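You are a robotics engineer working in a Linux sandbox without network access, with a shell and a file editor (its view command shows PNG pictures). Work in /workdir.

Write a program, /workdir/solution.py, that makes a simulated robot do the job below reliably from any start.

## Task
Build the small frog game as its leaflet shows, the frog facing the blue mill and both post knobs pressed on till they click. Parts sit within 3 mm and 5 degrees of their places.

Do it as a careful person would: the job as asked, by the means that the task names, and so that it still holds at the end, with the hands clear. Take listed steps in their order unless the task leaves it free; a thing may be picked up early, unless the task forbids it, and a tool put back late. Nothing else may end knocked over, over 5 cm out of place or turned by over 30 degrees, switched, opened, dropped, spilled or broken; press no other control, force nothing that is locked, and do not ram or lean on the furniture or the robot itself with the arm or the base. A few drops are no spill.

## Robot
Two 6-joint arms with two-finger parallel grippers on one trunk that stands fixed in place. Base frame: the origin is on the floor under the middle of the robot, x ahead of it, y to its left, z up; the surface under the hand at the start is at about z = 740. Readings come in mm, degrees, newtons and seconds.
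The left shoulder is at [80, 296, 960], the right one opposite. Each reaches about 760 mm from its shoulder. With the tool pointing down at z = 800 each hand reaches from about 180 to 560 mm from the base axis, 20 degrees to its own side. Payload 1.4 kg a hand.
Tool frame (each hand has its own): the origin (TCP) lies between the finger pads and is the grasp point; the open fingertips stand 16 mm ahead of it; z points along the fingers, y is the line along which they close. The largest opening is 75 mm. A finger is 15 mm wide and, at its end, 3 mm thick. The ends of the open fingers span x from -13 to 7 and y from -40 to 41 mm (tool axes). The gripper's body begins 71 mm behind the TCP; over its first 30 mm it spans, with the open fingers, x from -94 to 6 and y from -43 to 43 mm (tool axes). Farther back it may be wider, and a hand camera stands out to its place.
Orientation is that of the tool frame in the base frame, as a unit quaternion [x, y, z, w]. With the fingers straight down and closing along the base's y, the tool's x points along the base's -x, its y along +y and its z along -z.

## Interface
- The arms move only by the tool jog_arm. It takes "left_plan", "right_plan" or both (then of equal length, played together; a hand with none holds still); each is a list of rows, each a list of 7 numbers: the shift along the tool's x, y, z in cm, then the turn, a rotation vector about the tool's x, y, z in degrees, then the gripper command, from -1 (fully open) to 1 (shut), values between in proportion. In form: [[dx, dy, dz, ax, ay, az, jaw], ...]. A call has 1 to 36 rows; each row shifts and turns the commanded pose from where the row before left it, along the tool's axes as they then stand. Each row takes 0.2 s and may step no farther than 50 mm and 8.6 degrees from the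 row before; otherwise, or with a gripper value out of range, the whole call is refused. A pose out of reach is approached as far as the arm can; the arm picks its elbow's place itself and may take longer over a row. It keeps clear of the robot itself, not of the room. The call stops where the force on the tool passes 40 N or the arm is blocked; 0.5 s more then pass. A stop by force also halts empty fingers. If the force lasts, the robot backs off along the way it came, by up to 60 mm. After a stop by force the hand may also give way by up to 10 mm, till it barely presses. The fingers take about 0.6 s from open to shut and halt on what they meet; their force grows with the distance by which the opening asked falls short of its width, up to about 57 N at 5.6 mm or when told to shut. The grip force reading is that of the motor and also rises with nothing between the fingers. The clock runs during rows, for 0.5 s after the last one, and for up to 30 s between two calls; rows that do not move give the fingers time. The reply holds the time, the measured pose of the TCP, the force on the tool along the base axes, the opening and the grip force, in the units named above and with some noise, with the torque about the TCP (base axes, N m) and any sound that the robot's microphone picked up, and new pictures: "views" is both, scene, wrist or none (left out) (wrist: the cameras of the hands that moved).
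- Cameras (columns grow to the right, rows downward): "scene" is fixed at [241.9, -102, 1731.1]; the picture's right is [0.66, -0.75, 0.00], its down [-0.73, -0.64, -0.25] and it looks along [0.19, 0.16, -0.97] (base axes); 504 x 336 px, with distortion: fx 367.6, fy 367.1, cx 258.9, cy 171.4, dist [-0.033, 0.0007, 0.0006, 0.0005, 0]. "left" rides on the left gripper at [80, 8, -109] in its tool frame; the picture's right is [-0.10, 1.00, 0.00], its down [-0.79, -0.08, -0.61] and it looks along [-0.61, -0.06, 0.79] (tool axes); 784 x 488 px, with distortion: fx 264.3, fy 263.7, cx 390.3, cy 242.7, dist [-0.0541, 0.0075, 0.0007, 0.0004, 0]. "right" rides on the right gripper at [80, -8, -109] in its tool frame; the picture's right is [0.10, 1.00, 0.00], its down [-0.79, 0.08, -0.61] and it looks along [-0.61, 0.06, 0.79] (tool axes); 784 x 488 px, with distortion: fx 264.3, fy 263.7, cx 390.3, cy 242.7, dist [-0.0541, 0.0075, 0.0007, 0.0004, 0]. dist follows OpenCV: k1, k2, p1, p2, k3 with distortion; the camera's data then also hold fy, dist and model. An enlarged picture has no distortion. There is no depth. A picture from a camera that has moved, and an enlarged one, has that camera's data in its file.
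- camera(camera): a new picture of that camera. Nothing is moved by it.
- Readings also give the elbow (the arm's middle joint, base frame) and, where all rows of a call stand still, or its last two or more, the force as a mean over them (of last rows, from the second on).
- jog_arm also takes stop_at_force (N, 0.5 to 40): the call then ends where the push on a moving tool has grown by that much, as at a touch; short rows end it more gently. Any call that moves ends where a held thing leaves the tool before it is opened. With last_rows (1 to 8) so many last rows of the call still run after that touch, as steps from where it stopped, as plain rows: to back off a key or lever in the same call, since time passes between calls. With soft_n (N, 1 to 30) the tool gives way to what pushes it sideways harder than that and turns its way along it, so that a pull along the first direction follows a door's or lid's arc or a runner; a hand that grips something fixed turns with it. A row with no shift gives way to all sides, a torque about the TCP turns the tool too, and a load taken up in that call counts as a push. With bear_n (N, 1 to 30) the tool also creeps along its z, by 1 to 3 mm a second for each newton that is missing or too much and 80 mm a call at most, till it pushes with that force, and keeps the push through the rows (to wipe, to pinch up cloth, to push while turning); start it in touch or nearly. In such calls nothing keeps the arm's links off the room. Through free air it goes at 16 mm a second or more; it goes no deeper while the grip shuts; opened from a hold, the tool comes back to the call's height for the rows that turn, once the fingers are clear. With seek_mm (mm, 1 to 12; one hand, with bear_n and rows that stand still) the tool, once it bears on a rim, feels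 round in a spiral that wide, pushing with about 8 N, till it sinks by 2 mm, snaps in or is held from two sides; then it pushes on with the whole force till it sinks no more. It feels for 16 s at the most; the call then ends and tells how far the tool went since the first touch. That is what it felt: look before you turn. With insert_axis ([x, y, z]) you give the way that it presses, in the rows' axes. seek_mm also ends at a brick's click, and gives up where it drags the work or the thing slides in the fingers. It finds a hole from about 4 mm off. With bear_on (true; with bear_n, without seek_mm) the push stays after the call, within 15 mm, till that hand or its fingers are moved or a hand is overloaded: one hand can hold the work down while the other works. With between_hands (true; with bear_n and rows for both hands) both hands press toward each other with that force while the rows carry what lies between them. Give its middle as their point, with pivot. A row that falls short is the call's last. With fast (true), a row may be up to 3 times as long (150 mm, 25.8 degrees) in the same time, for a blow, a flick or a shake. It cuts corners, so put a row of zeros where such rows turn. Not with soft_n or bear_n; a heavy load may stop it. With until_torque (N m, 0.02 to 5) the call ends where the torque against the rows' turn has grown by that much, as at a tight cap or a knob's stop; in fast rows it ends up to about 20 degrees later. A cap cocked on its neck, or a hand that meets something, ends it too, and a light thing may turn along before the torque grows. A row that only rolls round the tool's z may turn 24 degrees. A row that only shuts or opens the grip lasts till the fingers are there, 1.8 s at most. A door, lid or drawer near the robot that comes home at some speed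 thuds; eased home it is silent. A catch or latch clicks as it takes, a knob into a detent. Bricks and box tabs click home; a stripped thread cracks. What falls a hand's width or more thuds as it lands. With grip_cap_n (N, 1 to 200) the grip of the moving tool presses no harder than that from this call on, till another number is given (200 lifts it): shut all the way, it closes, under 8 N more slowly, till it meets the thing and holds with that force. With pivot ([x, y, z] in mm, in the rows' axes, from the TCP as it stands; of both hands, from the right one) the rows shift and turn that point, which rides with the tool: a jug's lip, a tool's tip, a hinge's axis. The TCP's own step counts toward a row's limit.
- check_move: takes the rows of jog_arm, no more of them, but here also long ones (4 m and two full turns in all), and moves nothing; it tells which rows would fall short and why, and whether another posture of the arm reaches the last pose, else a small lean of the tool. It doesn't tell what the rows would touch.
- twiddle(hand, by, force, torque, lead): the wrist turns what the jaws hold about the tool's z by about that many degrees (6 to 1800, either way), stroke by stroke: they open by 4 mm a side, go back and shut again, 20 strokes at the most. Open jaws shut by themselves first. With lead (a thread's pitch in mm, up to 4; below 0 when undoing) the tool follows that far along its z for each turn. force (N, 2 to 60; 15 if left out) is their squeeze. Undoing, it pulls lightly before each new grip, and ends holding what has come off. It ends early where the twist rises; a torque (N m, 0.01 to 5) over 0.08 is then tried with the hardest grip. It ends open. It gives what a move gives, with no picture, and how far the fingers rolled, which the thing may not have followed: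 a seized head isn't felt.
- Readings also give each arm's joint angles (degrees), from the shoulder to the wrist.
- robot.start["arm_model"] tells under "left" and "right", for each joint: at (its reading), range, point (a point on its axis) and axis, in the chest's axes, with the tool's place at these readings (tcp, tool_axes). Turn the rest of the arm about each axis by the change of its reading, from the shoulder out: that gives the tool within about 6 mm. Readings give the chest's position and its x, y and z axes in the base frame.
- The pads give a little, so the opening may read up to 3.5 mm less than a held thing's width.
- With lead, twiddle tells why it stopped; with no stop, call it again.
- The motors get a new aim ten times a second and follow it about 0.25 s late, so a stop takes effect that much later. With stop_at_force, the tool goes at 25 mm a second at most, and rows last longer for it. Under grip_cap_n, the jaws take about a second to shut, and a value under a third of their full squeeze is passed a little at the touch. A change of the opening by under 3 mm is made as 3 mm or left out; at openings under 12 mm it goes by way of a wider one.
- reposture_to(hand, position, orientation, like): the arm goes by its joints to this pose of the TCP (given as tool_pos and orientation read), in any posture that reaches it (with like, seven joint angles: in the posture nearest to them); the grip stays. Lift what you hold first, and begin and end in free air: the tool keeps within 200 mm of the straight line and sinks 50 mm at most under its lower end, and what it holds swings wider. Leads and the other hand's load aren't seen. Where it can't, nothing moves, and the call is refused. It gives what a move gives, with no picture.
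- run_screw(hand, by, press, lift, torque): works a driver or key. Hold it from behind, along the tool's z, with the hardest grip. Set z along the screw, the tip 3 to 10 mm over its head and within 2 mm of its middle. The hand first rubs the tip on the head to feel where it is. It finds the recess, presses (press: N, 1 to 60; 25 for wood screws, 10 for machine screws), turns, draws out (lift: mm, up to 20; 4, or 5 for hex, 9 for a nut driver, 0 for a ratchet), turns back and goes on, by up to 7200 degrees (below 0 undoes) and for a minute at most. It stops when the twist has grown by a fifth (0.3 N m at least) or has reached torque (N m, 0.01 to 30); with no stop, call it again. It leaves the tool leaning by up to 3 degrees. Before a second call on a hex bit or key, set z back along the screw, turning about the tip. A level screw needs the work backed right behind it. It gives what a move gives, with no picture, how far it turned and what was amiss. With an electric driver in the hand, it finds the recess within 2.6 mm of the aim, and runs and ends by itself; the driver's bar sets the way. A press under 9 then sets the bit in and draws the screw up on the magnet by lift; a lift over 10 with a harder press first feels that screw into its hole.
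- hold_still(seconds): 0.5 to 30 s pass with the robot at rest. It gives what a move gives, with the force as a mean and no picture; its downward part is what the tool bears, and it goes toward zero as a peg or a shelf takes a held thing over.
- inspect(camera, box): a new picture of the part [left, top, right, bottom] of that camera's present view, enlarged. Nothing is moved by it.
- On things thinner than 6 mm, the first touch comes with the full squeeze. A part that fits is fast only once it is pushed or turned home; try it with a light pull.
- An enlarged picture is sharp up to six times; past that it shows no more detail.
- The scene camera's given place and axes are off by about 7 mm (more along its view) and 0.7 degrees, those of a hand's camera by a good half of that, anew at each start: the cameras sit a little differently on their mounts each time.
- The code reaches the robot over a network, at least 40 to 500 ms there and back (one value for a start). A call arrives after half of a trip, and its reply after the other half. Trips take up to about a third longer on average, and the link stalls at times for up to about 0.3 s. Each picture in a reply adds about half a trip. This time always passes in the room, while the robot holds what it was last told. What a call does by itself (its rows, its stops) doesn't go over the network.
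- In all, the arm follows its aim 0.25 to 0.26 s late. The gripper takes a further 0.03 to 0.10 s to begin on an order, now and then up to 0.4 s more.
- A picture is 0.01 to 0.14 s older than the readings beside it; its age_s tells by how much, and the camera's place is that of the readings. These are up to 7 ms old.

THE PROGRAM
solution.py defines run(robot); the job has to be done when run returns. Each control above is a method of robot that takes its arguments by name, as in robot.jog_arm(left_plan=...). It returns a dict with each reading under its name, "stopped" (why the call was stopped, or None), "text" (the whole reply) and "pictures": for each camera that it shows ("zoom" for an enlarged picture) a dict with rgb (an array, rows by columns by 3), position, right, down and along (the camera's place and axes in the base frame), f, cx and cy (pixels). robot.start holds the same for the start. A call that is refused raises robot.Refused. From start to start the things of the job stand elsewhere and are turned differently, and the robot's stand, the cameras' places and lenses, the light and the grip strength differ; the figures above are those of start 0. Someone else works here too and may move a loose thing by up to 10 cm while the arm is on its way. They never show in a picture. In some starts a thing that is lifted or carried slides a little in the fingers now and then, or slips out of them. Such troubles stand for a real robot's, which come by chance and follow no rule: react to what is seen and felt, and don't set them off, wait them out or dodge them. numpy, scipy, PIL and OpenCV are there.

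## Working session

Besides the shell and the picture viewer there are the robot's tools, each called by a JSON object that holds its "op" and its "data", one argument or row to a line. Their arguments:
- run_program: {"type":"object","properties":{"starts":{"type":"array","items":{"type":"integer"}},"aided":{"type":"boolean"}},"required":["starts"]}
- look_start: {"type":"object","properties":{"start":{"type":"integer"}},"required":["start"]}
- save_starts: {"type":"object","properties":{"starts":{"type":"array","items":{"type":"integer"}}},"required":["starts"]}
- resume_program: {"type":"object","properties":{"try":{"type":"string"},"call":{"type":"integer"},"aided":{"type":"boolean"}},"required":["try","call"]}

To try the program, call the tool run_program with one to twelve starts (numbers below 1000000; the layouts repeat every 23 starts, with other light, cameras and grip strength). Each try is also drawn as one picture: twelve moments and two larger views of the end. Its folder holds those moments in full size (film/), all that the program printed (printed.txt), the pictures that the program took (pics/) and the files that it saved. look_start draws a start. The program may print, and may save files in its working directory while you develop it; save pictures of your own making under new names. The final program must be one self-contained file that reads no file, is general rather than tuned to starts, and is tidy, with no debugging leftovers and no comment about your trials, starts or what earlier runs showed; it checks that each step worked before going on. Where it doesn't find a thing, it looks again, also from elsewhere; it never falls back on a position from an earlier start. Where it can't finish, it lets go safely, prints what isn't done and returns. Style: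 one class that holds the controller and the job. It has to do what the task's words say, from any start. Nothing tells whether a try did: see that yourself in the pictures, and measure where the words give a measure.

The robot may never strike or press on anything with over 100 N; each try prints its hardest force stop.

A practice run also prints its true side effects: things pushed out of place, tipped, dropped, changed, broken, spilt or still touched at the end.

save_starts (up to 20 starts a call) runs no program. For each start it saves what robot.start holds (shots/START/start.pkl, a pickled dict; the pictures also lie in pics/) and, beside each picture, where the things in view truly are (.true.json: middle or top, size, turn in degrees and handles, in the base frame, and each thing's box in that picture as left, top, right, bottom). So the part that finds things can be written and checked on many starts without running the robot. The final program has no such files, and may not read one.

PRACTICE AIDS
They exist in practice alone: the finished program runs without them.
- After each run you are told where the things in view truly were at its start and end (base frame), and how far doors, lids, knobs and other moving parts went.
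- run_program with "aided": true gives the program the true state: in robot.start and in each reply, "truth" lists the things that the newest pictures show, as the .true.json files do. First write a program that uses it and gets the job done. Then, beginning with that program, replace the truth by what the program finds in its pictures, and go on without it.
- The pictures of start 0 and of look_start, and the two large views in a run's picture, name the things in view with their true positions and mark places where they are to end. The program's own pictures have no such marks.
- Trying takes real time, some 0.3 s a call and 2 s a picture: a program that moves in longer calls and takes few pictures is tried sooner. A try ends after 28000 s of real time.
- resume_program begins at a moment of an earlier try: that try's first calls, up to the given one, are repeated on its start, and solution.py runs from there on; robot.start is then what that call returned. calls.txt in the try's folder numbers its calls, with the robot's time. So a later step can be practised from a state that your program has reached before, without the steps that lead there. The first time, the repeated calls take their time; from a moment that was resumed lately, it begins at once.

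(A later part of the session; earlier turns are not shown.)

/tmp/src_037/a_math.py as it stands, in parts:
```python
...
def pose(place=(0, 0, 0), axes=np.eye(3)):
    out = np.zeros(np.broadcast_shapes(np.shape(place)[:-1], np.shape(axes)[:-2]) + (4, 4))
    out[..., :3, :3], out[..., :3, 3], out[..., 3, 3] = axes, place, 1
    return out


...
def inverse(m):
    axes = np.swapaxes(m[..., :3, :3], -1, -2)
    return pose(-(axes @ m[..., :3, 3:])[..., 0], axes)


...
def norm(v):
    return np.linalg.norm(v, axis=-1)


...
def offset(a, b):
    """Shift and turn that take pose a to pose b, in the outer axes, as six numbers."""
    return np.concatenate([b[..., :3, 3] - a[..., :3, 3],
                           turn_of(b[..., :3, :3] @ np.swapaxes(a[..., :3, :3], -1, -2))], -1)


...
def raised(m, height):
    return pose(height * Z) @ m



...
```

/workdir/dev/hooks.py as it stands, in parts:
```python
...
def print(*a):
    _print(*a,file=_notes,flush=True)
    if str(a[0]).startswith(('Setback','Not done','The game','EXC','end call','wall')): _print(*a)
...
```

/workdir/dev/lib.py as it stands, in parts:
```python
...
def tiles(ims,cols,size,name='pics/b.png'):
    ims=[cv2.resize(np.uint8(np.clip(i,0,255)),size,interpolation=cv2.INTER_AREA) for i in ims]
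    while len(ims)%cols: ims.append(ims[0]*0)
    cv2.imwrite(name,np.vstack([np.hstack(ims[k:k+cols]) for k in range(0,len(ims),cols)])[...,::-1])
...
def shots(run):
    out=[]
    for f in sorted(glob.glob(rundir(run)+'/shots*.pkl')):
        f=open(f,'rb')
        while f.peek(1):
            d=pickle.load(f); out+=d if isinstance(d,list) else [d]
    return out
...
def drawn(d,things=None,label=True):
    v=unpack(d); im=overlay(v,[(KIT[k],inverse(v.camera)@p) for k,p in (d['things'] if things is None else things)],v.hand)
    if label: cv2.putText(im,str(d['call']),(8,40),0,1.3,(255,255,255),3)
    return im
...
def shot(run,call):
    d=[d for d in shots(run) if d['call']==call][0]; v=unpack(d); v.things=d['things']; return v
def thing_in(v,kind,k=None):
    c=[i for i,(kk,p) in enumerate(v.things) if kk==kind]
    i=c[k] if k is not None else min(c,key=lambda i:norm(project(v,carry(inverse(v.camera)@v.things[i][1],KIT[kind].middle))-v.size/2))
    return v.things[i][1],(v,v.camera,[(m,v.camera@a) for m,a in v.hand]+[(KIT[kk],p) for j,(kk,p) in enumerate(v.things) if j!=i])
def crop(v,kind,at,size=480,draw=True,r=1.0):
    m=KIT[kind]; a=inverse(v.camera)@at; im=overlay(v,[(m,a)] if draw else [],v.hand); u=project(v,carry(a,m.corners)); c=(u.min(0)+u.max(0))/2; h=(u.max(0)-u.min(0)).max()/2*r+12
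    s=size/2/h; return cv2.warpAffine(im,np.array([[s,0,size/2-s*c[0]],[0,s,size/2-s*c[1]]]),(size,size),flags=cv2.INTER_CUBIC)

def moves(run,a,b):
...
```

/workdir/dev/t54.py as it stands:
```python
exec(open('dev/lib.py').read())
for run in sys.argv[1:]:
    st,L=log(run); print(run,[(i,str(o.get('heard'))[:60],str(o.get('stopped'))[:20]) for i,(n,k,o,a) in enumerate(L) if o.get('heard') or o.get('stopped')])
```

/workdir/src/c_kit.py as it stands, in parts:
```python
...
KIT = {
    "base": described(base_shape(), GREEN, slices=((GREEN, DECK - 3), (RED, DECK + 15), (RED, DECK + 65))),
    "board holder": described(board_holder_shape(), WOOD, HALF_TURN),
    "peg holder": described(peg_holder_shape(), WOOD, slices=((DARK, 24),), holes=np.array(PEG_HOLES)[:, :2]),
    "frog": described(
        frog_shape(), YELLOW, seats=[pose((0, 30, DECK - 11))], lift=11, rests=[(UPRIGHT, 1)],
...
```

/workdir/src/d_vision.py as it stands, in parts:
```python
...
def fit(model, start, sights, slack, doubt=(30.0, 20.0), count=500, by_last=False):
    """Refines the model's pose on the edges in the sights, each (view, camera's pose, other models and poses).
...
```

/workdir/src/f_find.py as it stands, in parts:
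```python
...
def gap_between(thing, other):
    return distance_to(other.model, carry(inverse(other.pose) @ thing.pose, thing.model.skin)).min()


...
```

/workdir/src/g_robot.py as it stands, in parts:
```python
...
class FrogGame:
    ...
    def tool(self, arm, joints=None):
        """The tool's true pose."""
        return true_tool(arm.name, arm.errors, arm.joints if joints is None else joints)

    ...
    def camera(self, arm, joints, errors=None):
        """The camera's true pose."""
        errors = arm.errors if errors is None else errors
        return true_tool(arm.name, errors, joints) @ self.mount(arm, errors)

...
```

```bash
cd /workdir && export OMP_NUM_THREADS=1; grep -E '^(survey|==|Setback|stroke|   \(call|base moved)' runs/039_start68/notes.txt | cut -c1-150 | head -40; grep -A22 -m1 'PICK side' runs/039_start68/notes.txt | cut -c1-130
```

```text
survey 20 18 44 [0, 0, 0, 0, 0, 0, 0, 0, 0, 0, 0, 0, 0, 0, 0, 0, 0, 0] 172.4
== call 100 t=330 cpu=171 PICK frog right w38 d4 sq1 c0.0 tilt 2 from (435 -415 740 y-43 t2) to 0
== call 127 t=410 cpu=194 PICK mill right w54 d9 sq1 c1.3 tilt 12 from (563 -349 765 y106 t180) to 0
== call 157 t=479 cpu=221 PICK bridge right w12 d4 sq1 c7.3 tilt 32 from (573 -240 740 y-105 t0) to (288 -400 740 y-3 t0)
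== call 181 t=546 cpu=243 PICK bridge right w12 d4 sq1 c0.0 tilt 1 from (316 -418 740 y-86 t1) to 0
== call 210 t=608 cpu=263 PICK bridge right w18 d12 sq0 c23.9 tilt 6 from (301 -191 746 y69 t90) to (315 -380 746 y-10 t90)
== call 234 t=680 cpu=282 PICK bridge right w46 d12 sq1 c10.0 tilt 42 from (464 -398 746 y-87 t90) to (400 -428 740 y168 t0)
Setback: the bridge is not where it was
   (call 262)
== call 274 t=779 cpu=316 PICK bridge right w46 d12 sq1 c16.5 tilt 5 from (374 -405 747 y-177 t91) to (350 -380 746 y5 t90)
== call 297 t=842 cpu=336 PICK bridge right w46 d12 sq1 c10.2 tilt 41 from (481 -411 746 y-73 t89) to (360 -424 740 y168 t0)
Setback: the bridge is not where it was
   (call 324)
== call 336 t=947 cpu=379 PICK bridge right w46 d12 sq1 c16.4 tilt 8 from (413 -410 746 y-176 t88) to (361 -389 746 y-14 t90)
== call 360 t=1015 cpu=404 PICK bridge right w46 d12 sq1 c11.4 tilt 49 from (494 -403 746 y-88 t89) to (404 -432 740 y-1 t0)
Setback: the bridge is not where it was
   (call 384)
== call 396 t=1115 cpu=437 PICK bridge right w46 d12 sq1 c11.9 tilt 37 from (389 -420 745 y167 t85) to (452 -416 740 y143 t0)
Setback: the bridge is not where it was
   (call 404)
== call 417 t=1176 cpu=463 PICK knob right w28 d12 sq0 c12.6 tilt 35 from (587 -57 740 y-43 t1) to (480 -412 740 y-39 t0)
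== call 450 t=1267 cpu=494 PICK bridge right w46 d12 sq1 c16.0 tilt 10 from (389 -419 745 y167 t86) to (406 -400 746 y7 t90)
== call 475 t=1348 cpu=526 PICK bridge right w46 d12 sq1 c10.6 tilt 35 from (374 -384 747 y-8 t91) to (412 -412 740 y141 t0)
== call 498 t=1419 cpu=550 PICK bridge right w12 d4 sq1 c0.7 tilt 0 from (437 -416 740 y-55 t0) to 1
== call 529 t=1487 cpu=567 PICK side board right w8 d4 sq1 c0.1 tilt 8 from (362 15 749 y8 t0) to 0
Setback: the base is not in sight
   (call 544)
Setback: the base is not in sight
   (call 550)
Setback: the base is not in sight
   (call 556)
== call 569 t=1642 cpu=639 PICK side board right w8 d9 sq1 c0.7 tilt 8 from (416 -424 740 y0 t1) to 0
Setback: the base is not in sight
   (call 596)
== call 615 t=1758 cpu=677 PICK side board right w8 d9 sq1 c0.9 tilt 8 from (431 -398 740 y1 t0) to 0
Setback: the side board does not go into its place
   (call 695)
Setback: the side board is not where it was
   (call 714)
Setback: not found: side board
== call 529 t=1487 cpu=567 PICK side board right w8 d4 sq1 c0.1 tilt 8 from (362 15 749 y8 t0) to 0
confirm side board 0.87 0.9 161 [ 1.   3.8 -1.4  3.1 -0.4  0.9]
confirm side board 0.85 0.93 388 [-0.5  1.4 -0.1  1.2 -0.4  0.3]
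gripped side board 8.0 7.1 1.5
  in hand 0.75 168 [ 0.1  0.9 -0.3 -0.5  2.3 -0.6]
  -- put, call 539
  in hand 0.77 166 [-0.6 -0.3 -0.7 -0.1 -2.2  0.3]
watch 0.43 [ 339.9  -22.5 1119.9]
  little base True 222 0.04 1325 [-0.5  1.2  0.2 -0.  -0.   0.1]
Setback: the base is not in sight
   (call 544)
  -- put, call 544
  in hand 0.73 164 [ 0.5  0.   1.2  0.3 -1.6  0.4]
watch 0.47 [ 339.9  -22.5 1119.9]
  little base True 254 0.17 1381 [ 0.7 -1.2 -0.6  0.   0.1 -0.1]
Setback: the base is not in sight
   (call 550)
  -- put, call 550
  in hand 0.74 163 [ 0.1  0.1 -0.1  0.1  2.5  0. ]
watch 0.47 [ 421.8  -12.9 1124.5]
  little base True 227 0.14 1291 [-0.3  0.4 -0.   0.  -0.   0. ]
Setback: the base is not in sight
   (call 556)
```

View /workdir/runs/039_start68/film.png

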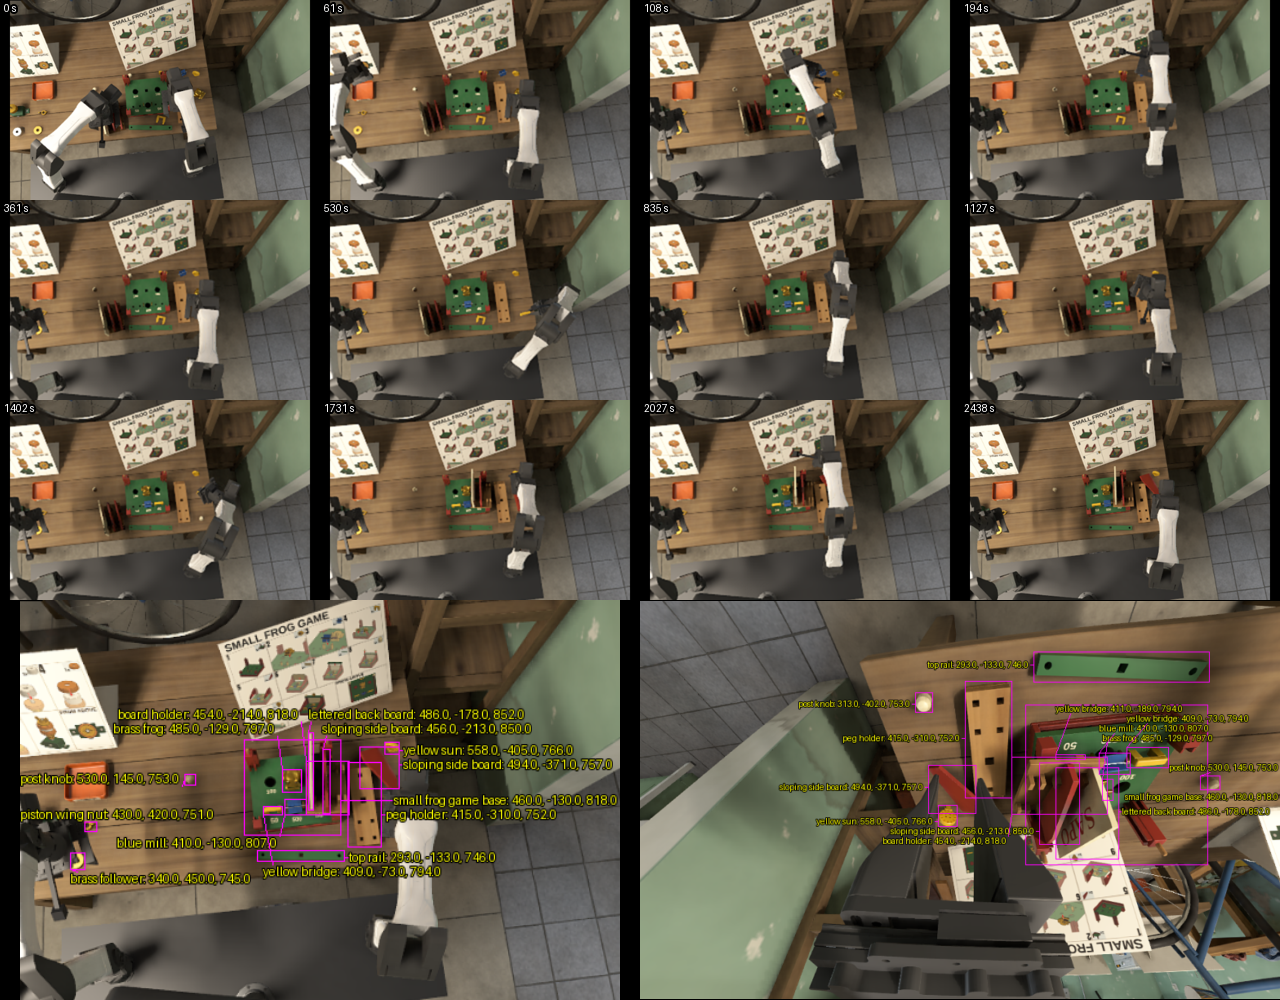

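```bash
cd /workdir && export OMP_NUM_THREADS=1; sed -n '/== call 234/,/== call 274/p;/== call 297/,/== call 336/p;/== call 360/,/== call 396/p' runs/039_start68/notes.txt | grep -vE '^(spot|confirm|Setb|   \(|  --)' | cut -c1-110; python3 - <<'P'
exec(open('dev/lib.py').read())
run='039_start68'; S=shots(run); ims=[]
for c in (262,324,384):
    k=[i for i,d in enumerate(S) if d['call']==c][0]
    for d in (S[k-1],S[k]):
        v=shot(run,d['call']); at,_=thing_in(v,'bridge'); ims.append(crop(v,'bridge',at,260,r=1.1))
a=np.hstack(ims); b=np.hstack([cv2.resize(drawn([d for d in S if d['call']==c][0]),(780,485)) for c in (534,539)])
cv2.imwrite('pics/b.png',np.vstack([a,b])[...,::-1]); moves(run,535,540)
P
```

```text
== call 234 t=680 cpu=282 PICK bridge right w46 d12 sq1 c10.0 tilt 42 from (464 -398 746 y-87 t90) to (400 -42
gripped bridge 46.0 45.1 1.2
  slid? 0.41 0.72 [ 3.6 -0.9 11.   0.1 13.1 -0.2]
  in hand 0.72 380 [ 0.2 -0.9  8.   0.1 13.1 -0.2]
  in hand 0.65 374 [-0.2  0.2  0.1  0.1  0.1 -0.1]
down 0.5 -0.4 [0.5, -0.9, 1.3]
down -2.0 -2.0 [0.7, 0.2, 0.1]
down -4.5 -4.7 [-0.7, 0.7, 1.0]
down -7.0 -7.9 [-1.4, 1.4, 0.7]
down -9.5 -8.6 [-1.8, 1.6, 2.2]
== call 274 t=779 cpu=316 PICK bridge right w46 d12 sq1 c16.5 tilt 5 from (374 -405 747 y-177 t91) to (350 -38
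== call 297 t=842 cpu=336 PICK bridge right w46 d12 sq1 c10.2 tilt 41 from (481 -411 746 y-73 t89) to (360 -42
gripped bridge 46.0 45.1 0.9
  slid? 0.39 0.78 [ 2.3 -0.4 12.9  1.2 13.7  0.5]
  in hand 0.78 376 [-1.2  0.1  9.7  1.2 13.7  0.5]
  better 0.57 0.69
  in hand 0.69 356 [ 1.9 -0.6  0.1 -1.1  5.1 -0.1]
down 0.5 0.0 [3.8, -2.1, -1.3]
down -2.0 -4.1 [-0.6, 1.5, 1.6]
down -4.5 -5.0 [-2.9, 2.3, 0.7]
down -7.0 -7.5 [-0.1, -0.2, -0.2]
down -9.5 -9.5 [-1.3, 0.6, 1.6]
== call 336 t=947 cpu=379 PICK bridge right w46 d12 sq1 c16.4 tilt 8 from (413 -410 746 y-176 t88) to (361 -38
== call 360 t=1015 cpu=404 PICK bridge right w46 d12 sq1 c11.4 tilt 49 from (494 -403 746 y-88 t89) to (404 -4
gripped bridge 46.0 45.1 1.4
  in hand 0.82 333 [ 1.2 -0.3  1.7 -0.1  4.8  0.1]
  in hand 0.84 339 [ 0.8  0.2 -0.9 -0.2  0.1 -0.1]
down 0.5 0.1 [0.6, 0.9, 0.9]
down -2.0 -0.8 [-0.4, 2.2, 0.9]
down -4.5 -1.2 [-2.8, 2.2, 1.6]
== call 396 t=1115 cpu=437 PICK bridge right w46 d12 sq1 c11.9 tilt 37 from (389 -420 745 y167 t85) to (452 -4
535 r 4 [43.89 43.98 66.13 56.68  1.91 33.62] d [-0.03 -0.01  3.47 -4.76 -0.34 -0.38] aim- [-0.17  0.63  0.37 -0.15 -0.17 -0.19] [-0.3, -1.2, 1.7] 
536 r 4 [43.68 46.17 65.57 55.11  1.4  33.58] d [-0.22  2.19 -0.56 -1.57 -0.52 -0.03] aim- [-0.05  0.43  1.05 -0.67  0.18 -0.2 ] [1.1, 1.8, 1.0] 
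537 r 2 [43.67 46.11 65.88 54.93  1.5  33.68] d [-0.01 -0.06  0.31 -0.18  0.1   0.1 ] aim- [-0.04  0.48  0.75 -0.48  0.08 -0.29] [0.2, 0.6, 1.0] 
538 r 5 [43.65 44.9  62.95 60.85  1.69 33.68] d [-0.02 -1.21 -2.93  5.92  0.19 -0.  ] aim- [-0.09 -1.99 -0.28 -0.4  -0.12 -0.21] [-0.1, 0.1, -4.5] 
540 r 14 [ 9.91 24.6  68.75 75.58  3.36 10.05] d [-33.74 -20.3    5.8   14.73   1.66 -23.63] aim- [ 0.1  -1.72  0.15  0.07 -0.3   0.05] [0.9, 0.1, -1.6] 
```

View /workdir/pics/b.png

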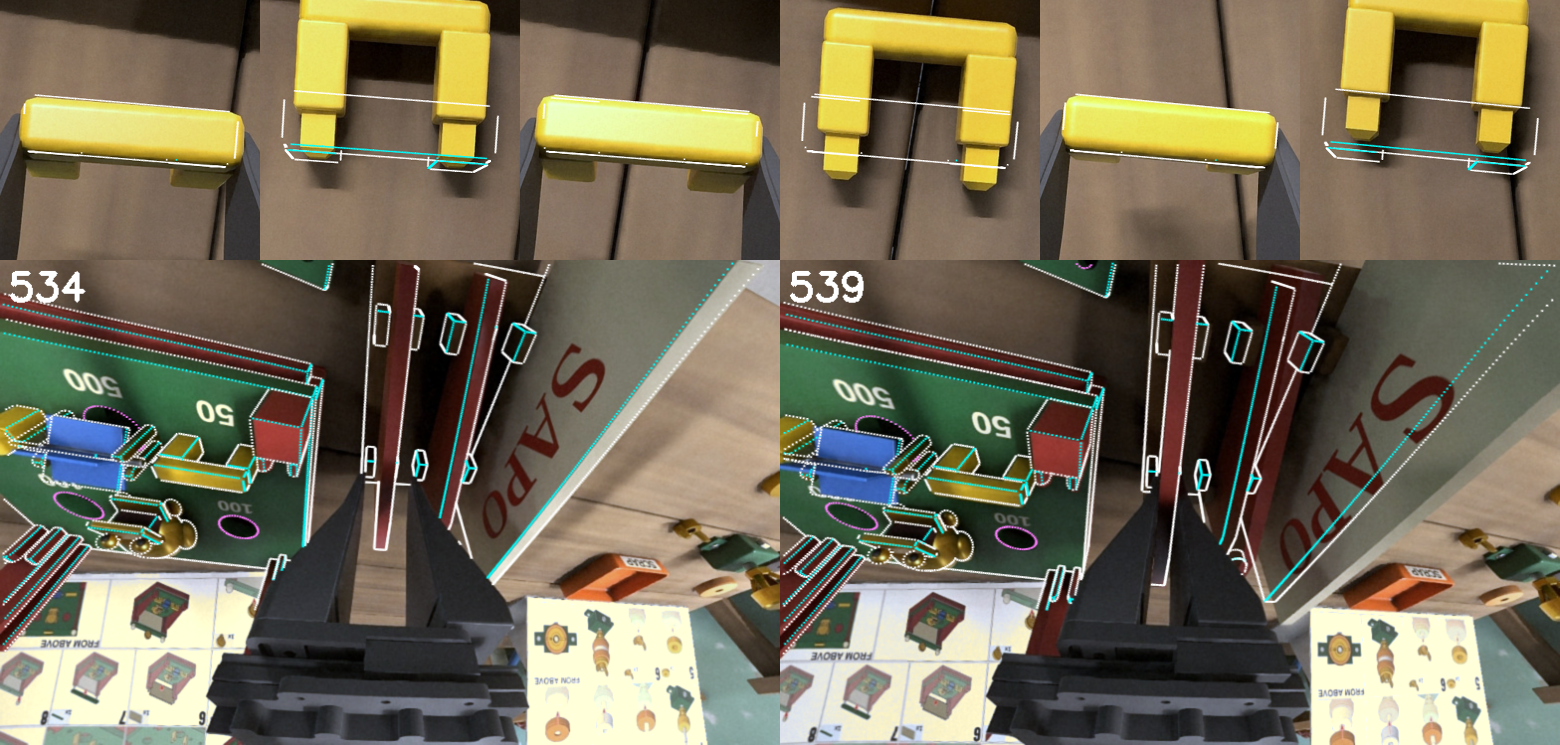

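```bash
cd /workdir && export OMP_NUM_THREADS=1; cat > dev/t59.py <<'P'
exec(open('dev/lib.py').read())
run=sys.argv[1]; kind=sys.argv[2]; S=shots(run); ims=[]; m=KIT[kind]
for i,d in enumerate(S):
    if d['held']==kind and not S[i-1]['held'] and int(sys.argv[3])<d['call']<int(sys.argv[4]):
        v0=shot(run,S[i-1]['call']); a0,_=thing_in(v0,kind)
        v=shot(run,d['call']); at,s=thing_in(v,kind); tool=v.camera@v.hand[0][1]
        axes=block_diag(tool[:3,:3],tool[:3,:3]); doubt=axes@np.diag(np.array([2.5,1.2,2.5,2.5,4,2.5])**-2)@axes.T
        r=fit(m,at,[s],3,doubt,900,True); print(d['call'],round(r.share,2),r.points,offset(inverse(tool)@at@pose(m.middle),inverse(tool)@r.pose@pose(m.middle)))
        ims+=[crop(v0,kind,a0,260,r=1.15),crop(v,kind,at,260,r=1.15),crop(v,kind,r.pose,260,r=1.15)]
tiles(ims,6,(260,260))
P
python3 dev/t59.py 039_start68 bridge 234 390
```

```text
247 0.42 360 [-0.38 -0.55 -0.16  0.01 -1.23 -0.21]
286 0.67 485 [-0.9  -0.81 -0.53  0.41 -0.59 -0.63]
310 0.39 372 [-0.52 -0.05 -0.15 -0.26 -0.19 -0.01]
348 0.6 460 [-1.    0.18 -0.8   0.26 -0.65 -0.03]
372 0.79 334 [ 1.28 -0.37  1.63 -0.16  4.82  0.03]
```

View /workdir/pics/b.png

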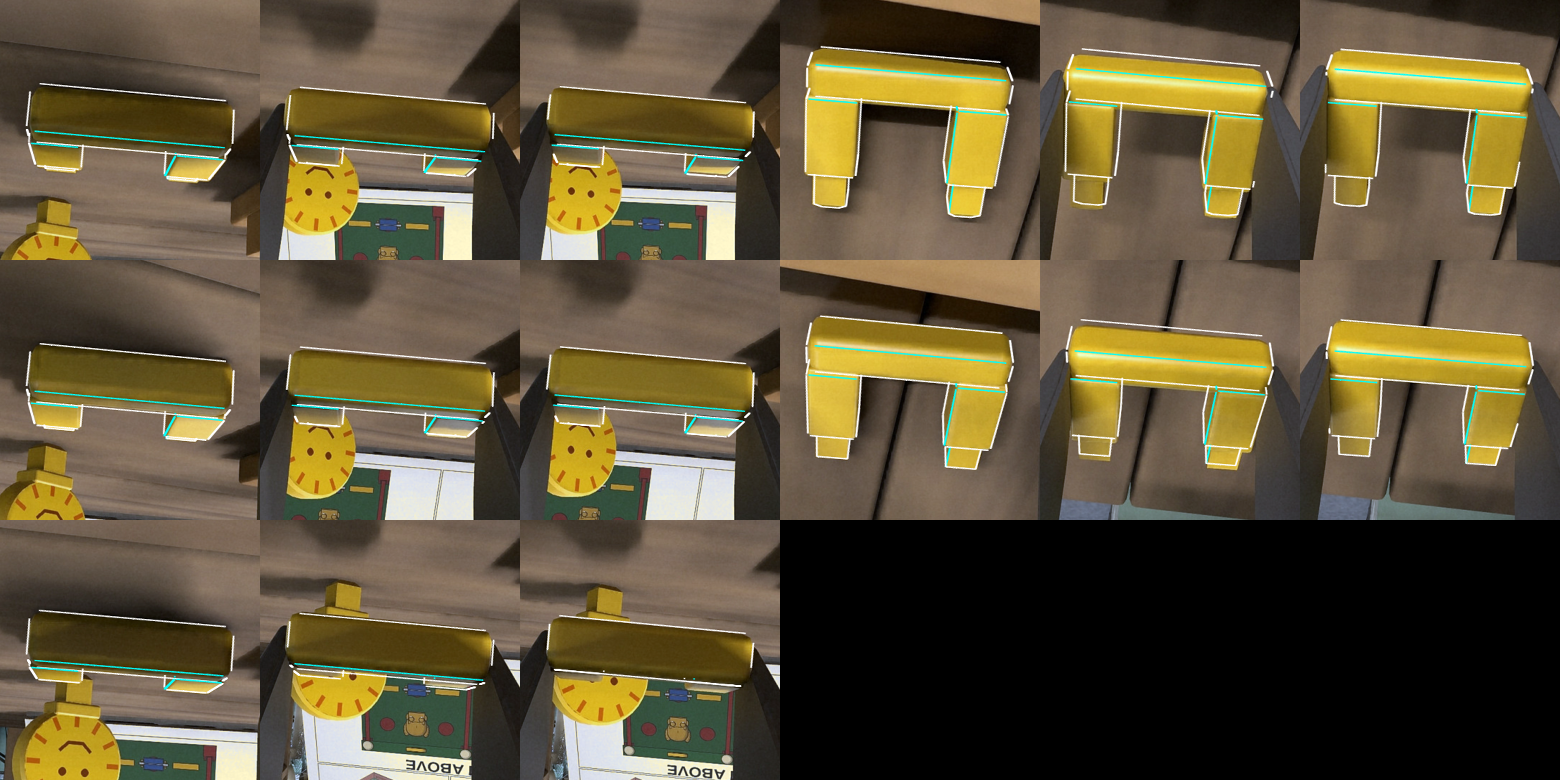

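```bash
cd /workdir && export OMP_NUM_THREADS=1; cat > dev/t60.py <<'P'
exec(open('dev/lib.py').read())
for run in sys.argv[1:]:
  S=shots(run); out=[]
  for i,d in enumerate(S):
    if d['held'] and 'board' in d['held'] and not S[i-1]['held']:
        v=shot(run,d['call']); T=[Record(kind=k,model=KIT[k],pose=p) for k,p in v.things]; tool=v.camera@v.hand[0][1]
        H=[t for t in T if t.kind=='board holder'][0]
        if norm(H.pose[:2,3]-tool[:2,3])>110: continue
        rest=[t for t in T if t is H or 'board' in t.kind and gap_between(t,H)<3]
        sc=[sum((lambda r:r.score*r.share)(fit(t.model,raised(t.pose,h),[(v,v.camera,[(m,v.camera@a) for m,a in v.hand]+[(o.model,raised(o.pose,h*any(o is r for r in rest))) for o in T if o is not t])],7,(5,5))) for t in rest) for h in (0,24)]
        out.append('%d:%d/%d'%(len(rest),*sc))
  print(run,*out)
P
python3 dev/t60.py 039_start68 039_start66 039_start63 039_start62 039_start61 039_start54 038_start0 038_start3 038_start14 038_start21 038_start6; grep -E '^(survey|==|Setback|stroke|   \(call|base moved|gripped)' runs/039_start57/notes.txt | cut -c1-150 | head -44; grep ^stock runs/039_start57/notes.txt runs/039_start58/notes.txt | cut -c1-900
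```

```text
039_start68 4:55/66
039_start66 3:101/28 3:51/36 2:64/15
039_start63 3:80/20 2:49/14 1:36/13
039_start62 3:100/5 2:65/5 2:70/41
039_start61 3:41/13 3:54/24 2:71/18
039_start54 3:54/35 2:46/7 2:76/13
038_start0 3:103/36 2:69/2 1:3/1
038_start3 3:114/21 2:62/20 1:7/6
038_start14 3:100/5 3:148/41 2:59/7 1:15/3
038_start21 3:95/8 2:54/8 2:83/10 1:14/6
038_start6 3:88/4 2:74/4 1:7/1
survey 21 17 38 [0, 0, 0, 0, 0, 0, 0, 0, 0, 0, 0, 0, 0, 0, 0, 0, 0] 182.9
== call 73 t=232 cpu=140 PICK frog right w38 d4 sq1 c1.3 tilt 24 from (489 -236 740 y14 t0) to 0
gripped frog 38.5 37.5 0.3
== call 106 t=324 cpu=169 PICK mill right w37 d12 sq0 c11.8 tilt 56 from (635 -102 740 y-66 t0) to (364 208 740 y-76 t0)
gripped mill 37.4 1.1 0.4
Setback: the mill was not between the fingers as it should be
   (call 121)
== call 135 t=413 cpu=196 PICK rail left w24 d12 sq1 c9.8 tilt 0 from (361 12 740 y-93 t0) to (324 208 740 y-94 t0)
gripped rail 24.0 23.2 3.2
== PULL call 162 (28,)
stroke left 28 [-22.3  -0.4   0.    0.    0.    0.3] [ 5.7 -0.4  0.   0.   0.   0.3]
== call 187 t=518 cpu=227 PICK mill right w37 d9 sq0 c10.3 tilt 30 from (639 -101 740 y-80 t0) to (332 -252 740 y-8 t0)
gripped mill 37.4 1.1 1.2
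Setback: the mill was not between the fingers as it should be
   (call 200)
== call 215 t=610 cpu=263 PICK mill right w37 d9 sq0 c10.6 tilt 28 from (650 -97 740 y-88 t0) to (336 -260 740 y12 t0)
gripped mill 37.4 1.1 1.1
Setback: the mill was not between the fingers as it should be
   (call 228)
== call 242 t=703 cpu=297 PICK mill right w37 d9 sq0 c10.9 tilt 35 from (655 -92 740 y-79 t0) to (344 -256 740 y-15 t0)
gripped mill 37.4 1.1 1.1
Setback: the mill was not between the fingers as it should be
   (call 257)
Setback: the sun cannot be got at as it seems to lie
   (call 271)
== call 308 t=935 cpu=402 PICK mill right w37 d12 sq0 c10.7 tilt 43 from (663 -88 740 y-91 t0) to (332 -260 740 y-31 t0)
gripped mill 37.4 1.1 0.7
Setback: the mill was not between the fingers as it should be
   (call 321)
== call 336 t=1036 cpu=443 PICK mill right w37 d9 sq0 c11.5 tilt 44 from (673 -86 740 y-96 t0) to (520 -260 740 y163 t0)
gripped mill 37.4 23.2 0.4
Setback: the mill has slipped out of the fingers
   (call 357)
Setback: not found: mill, bridge, knob
   (call 445)
runs/039_start57/notes.txt:stock base(494 10 818 y-91 t0) side board(544 187 784 y-2 t0) side board(546 225 784 y-2 t0) back board(547 263 794 y178 t0) board holder(546 226 754 y-2 t0) rail(361 12 746 y87 t0) peg holder(452 -170 752 y-91 t0) bridge(418 -263 760 y-83 t0) mill(635 -102 753 y-66 t90) knob(312 -30 753 y-1 t0) sun(575 -146 752 y-173 t93) bridge(303 -128 760 y-74 t0) knob(461 333 753 y7 t0) frog(490 -242 766 y14 t0) missing []
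runs/039_start58/notes.txt:stock base(473 -78 818 y-89 t0) side board(535 77 784 y6 t0) side board(531 115 784 y6 t0) back board(527 153 795 y-174 t0) board holder(531 115 754 y6 t0) rail(319 -56 746 y82 t0) peg holder(418 -255 752 y-89 t0) bridge(652 -300 760 y-143 t0) bridge(478 -335 760 y126 t0) sun(600 -247 766 y35 t0) mill(410 -361 753 y-84 t0) knob(306 195 753 y-2 t0) knob(411 238 753 y2 t0) frog(263 5 764 y14 t105) missing []
```

```bash
cd /workdir && export OMP_NUM_THREADS=1; python3 dev/t54.py 039_start57 039_start63 039_start54| cut -c1-300; sed -n '/== call 135/,/== PULL/p;/== call 336/,/search/p' runs/039_start57/notes.txt | cut -c1-120; python3 - <<'P'
exec(open('dev/lib.py').read())
run='039_start57'; S=shots(run)
W=[d for d in S if 135<d['call']<162]; print([d['call'] for d in W]); M=[d for d in S if 336<d['call']<358]; print([d['call'] for d in M])
tiles([drawn(d) for d in W[1:5]+M[-2:]],3,(640,400))
P
```

```text
039_start57 [(356, 'None', 'stopped in row 1 (ri')]
039_start63 [(304, 'None', 'stopped in row 5 (ri'), (387, 'snap', 'None'), (424, 'snap', 'None')]
039_start54 [(588, 'snap', 'None'), (625, 'snap', 'None')]
== call 135 t=413 cpu=196 PICK rail left w24 d12 sq1 c9.8 tilt 0 from (361 12 740 y-93 t0) to (324 208 740 y-94 t0)
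confirm rail 1.0 1.0 260 [ 0.2  0.3 -1.5 -0.1  0.  -0. ]
confirm rail 1.0 1.0 497 [ 0.3  0.1 -0.1 -0.  -0.2  0. ]
gripped rail 24.0 23.2 3.2
  in hand 0.95 213 [ 0.7  1.1 -0.5  0.1  0.2 -0.4]
  -- put, call 149
  in hand 0.92 215 [-0.3  0.1  2.2 -0.3 -0.8  0.2]
down 0.5 0.3 [4.0, -0.9, -2.1]
down -2.0 -0.5 [-2.3, 0.0, 4.7]
confirm rail 1.0 1.0 233 [0.2 1.  0.7 0.1 0.1 0.2]
== PULL call 162 (28,)
== call 336 t=1036 cpu=443 PICK mill right w37 d9 sq0 c11.5 tilt 44 from (673 -86 740 y-96 t0) to (520 -260 740 y163 t0)
confirm mill 0.83 0.82 472 [-1.4  1.1 -1.5 -0.2 -0.   0.2]
confirm mill 0.79 0.8 960 [ 0.4 -0.5 -0.1  0.1 -0.  -0.1]
confirm mill 0.78 0.77 1445 [-0.5  0.3 -0.2  0.  -0.  -0. ]
gripped mill 37.4 23.2 0.4
  better 0.09 0.15
  slid? 0.15 0.15 [-0.9 -3.5 10.2 28.  15.9  9.4]
  in hand 0.15 545 [-3.2 -1.   4.6 27.3 13.6  9.3]
  -- put, call 353
  better 0.02 0.09
  slid? 0.09 0.09 [ 1.9  0.3 10.6  0.   7.8  0. ]
  in hand 0.09 580 [-0.5  0.3  4.4  0.1  7.8  0. ]
Setback: the mill has slipped out of the fingers
   (call 357)
  -- search, call 359
[139, 141, 149, 152, 154]
[340, 341, 343, 347, 353, 355, 356]
```

View /workdir/pics/b.png

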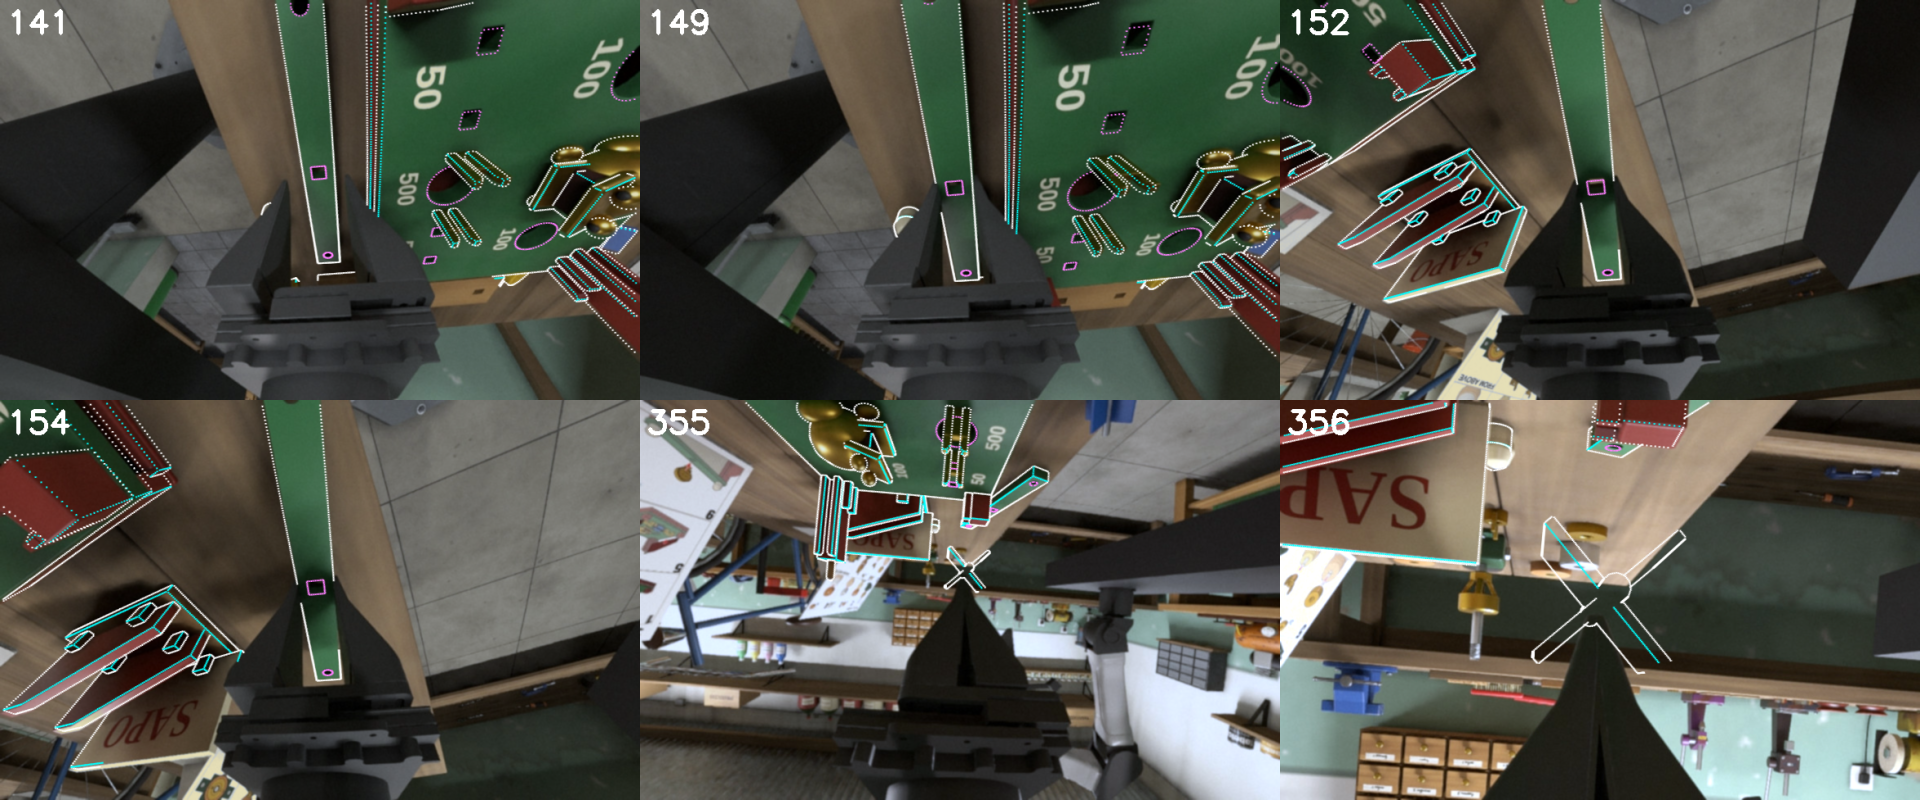

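```bash
cd /workdir && ls && wc -l src/*.py dev/hooks.py dev/e5.py && cat build.sh && cat dev/e5.py
```

```text
__pycache__
build.sh
dev
pics
runs
shots
solution.py
src
start0
tab.py
    95 src/a_math.py
   173 src/b_shapes.py
   232 src/c_kit.py
   186 src/d_vision.py
   124 src/e_arm.py
   242 src/f_find.py
   452 src/g_robot.py
   135 src/h_map.py
   178 src/i_plan.py
   375 src/j_hands.py
   106 src/k_job.py
     2 src/l_run.py
    64 dev/hooks.py
     5 dev/e5.py
  2369 total
#!/bin/bash
# usage: build.sh [dev tail file]
cd /workdir; python3 - "$@" <<'P'
import sys,glob
parts=[open(f).read().strip('\n') for f in sorted(glob.glob('src/*.py'))+sys.argv[1:]]
out=parts[0]
for p in parts[1:]: out+=('\n\n' if p.startswith('    ') else '\n\n\n')+p
open('solution.py','w').write(out+'\n')
P
RESUME=("029_start1",192)
def job(g):
    if g.resumed: g.survey=lambda:None; g.take_stock=lambda v:None
    g.build()
def run(robot): dev_run(robot,job)
```

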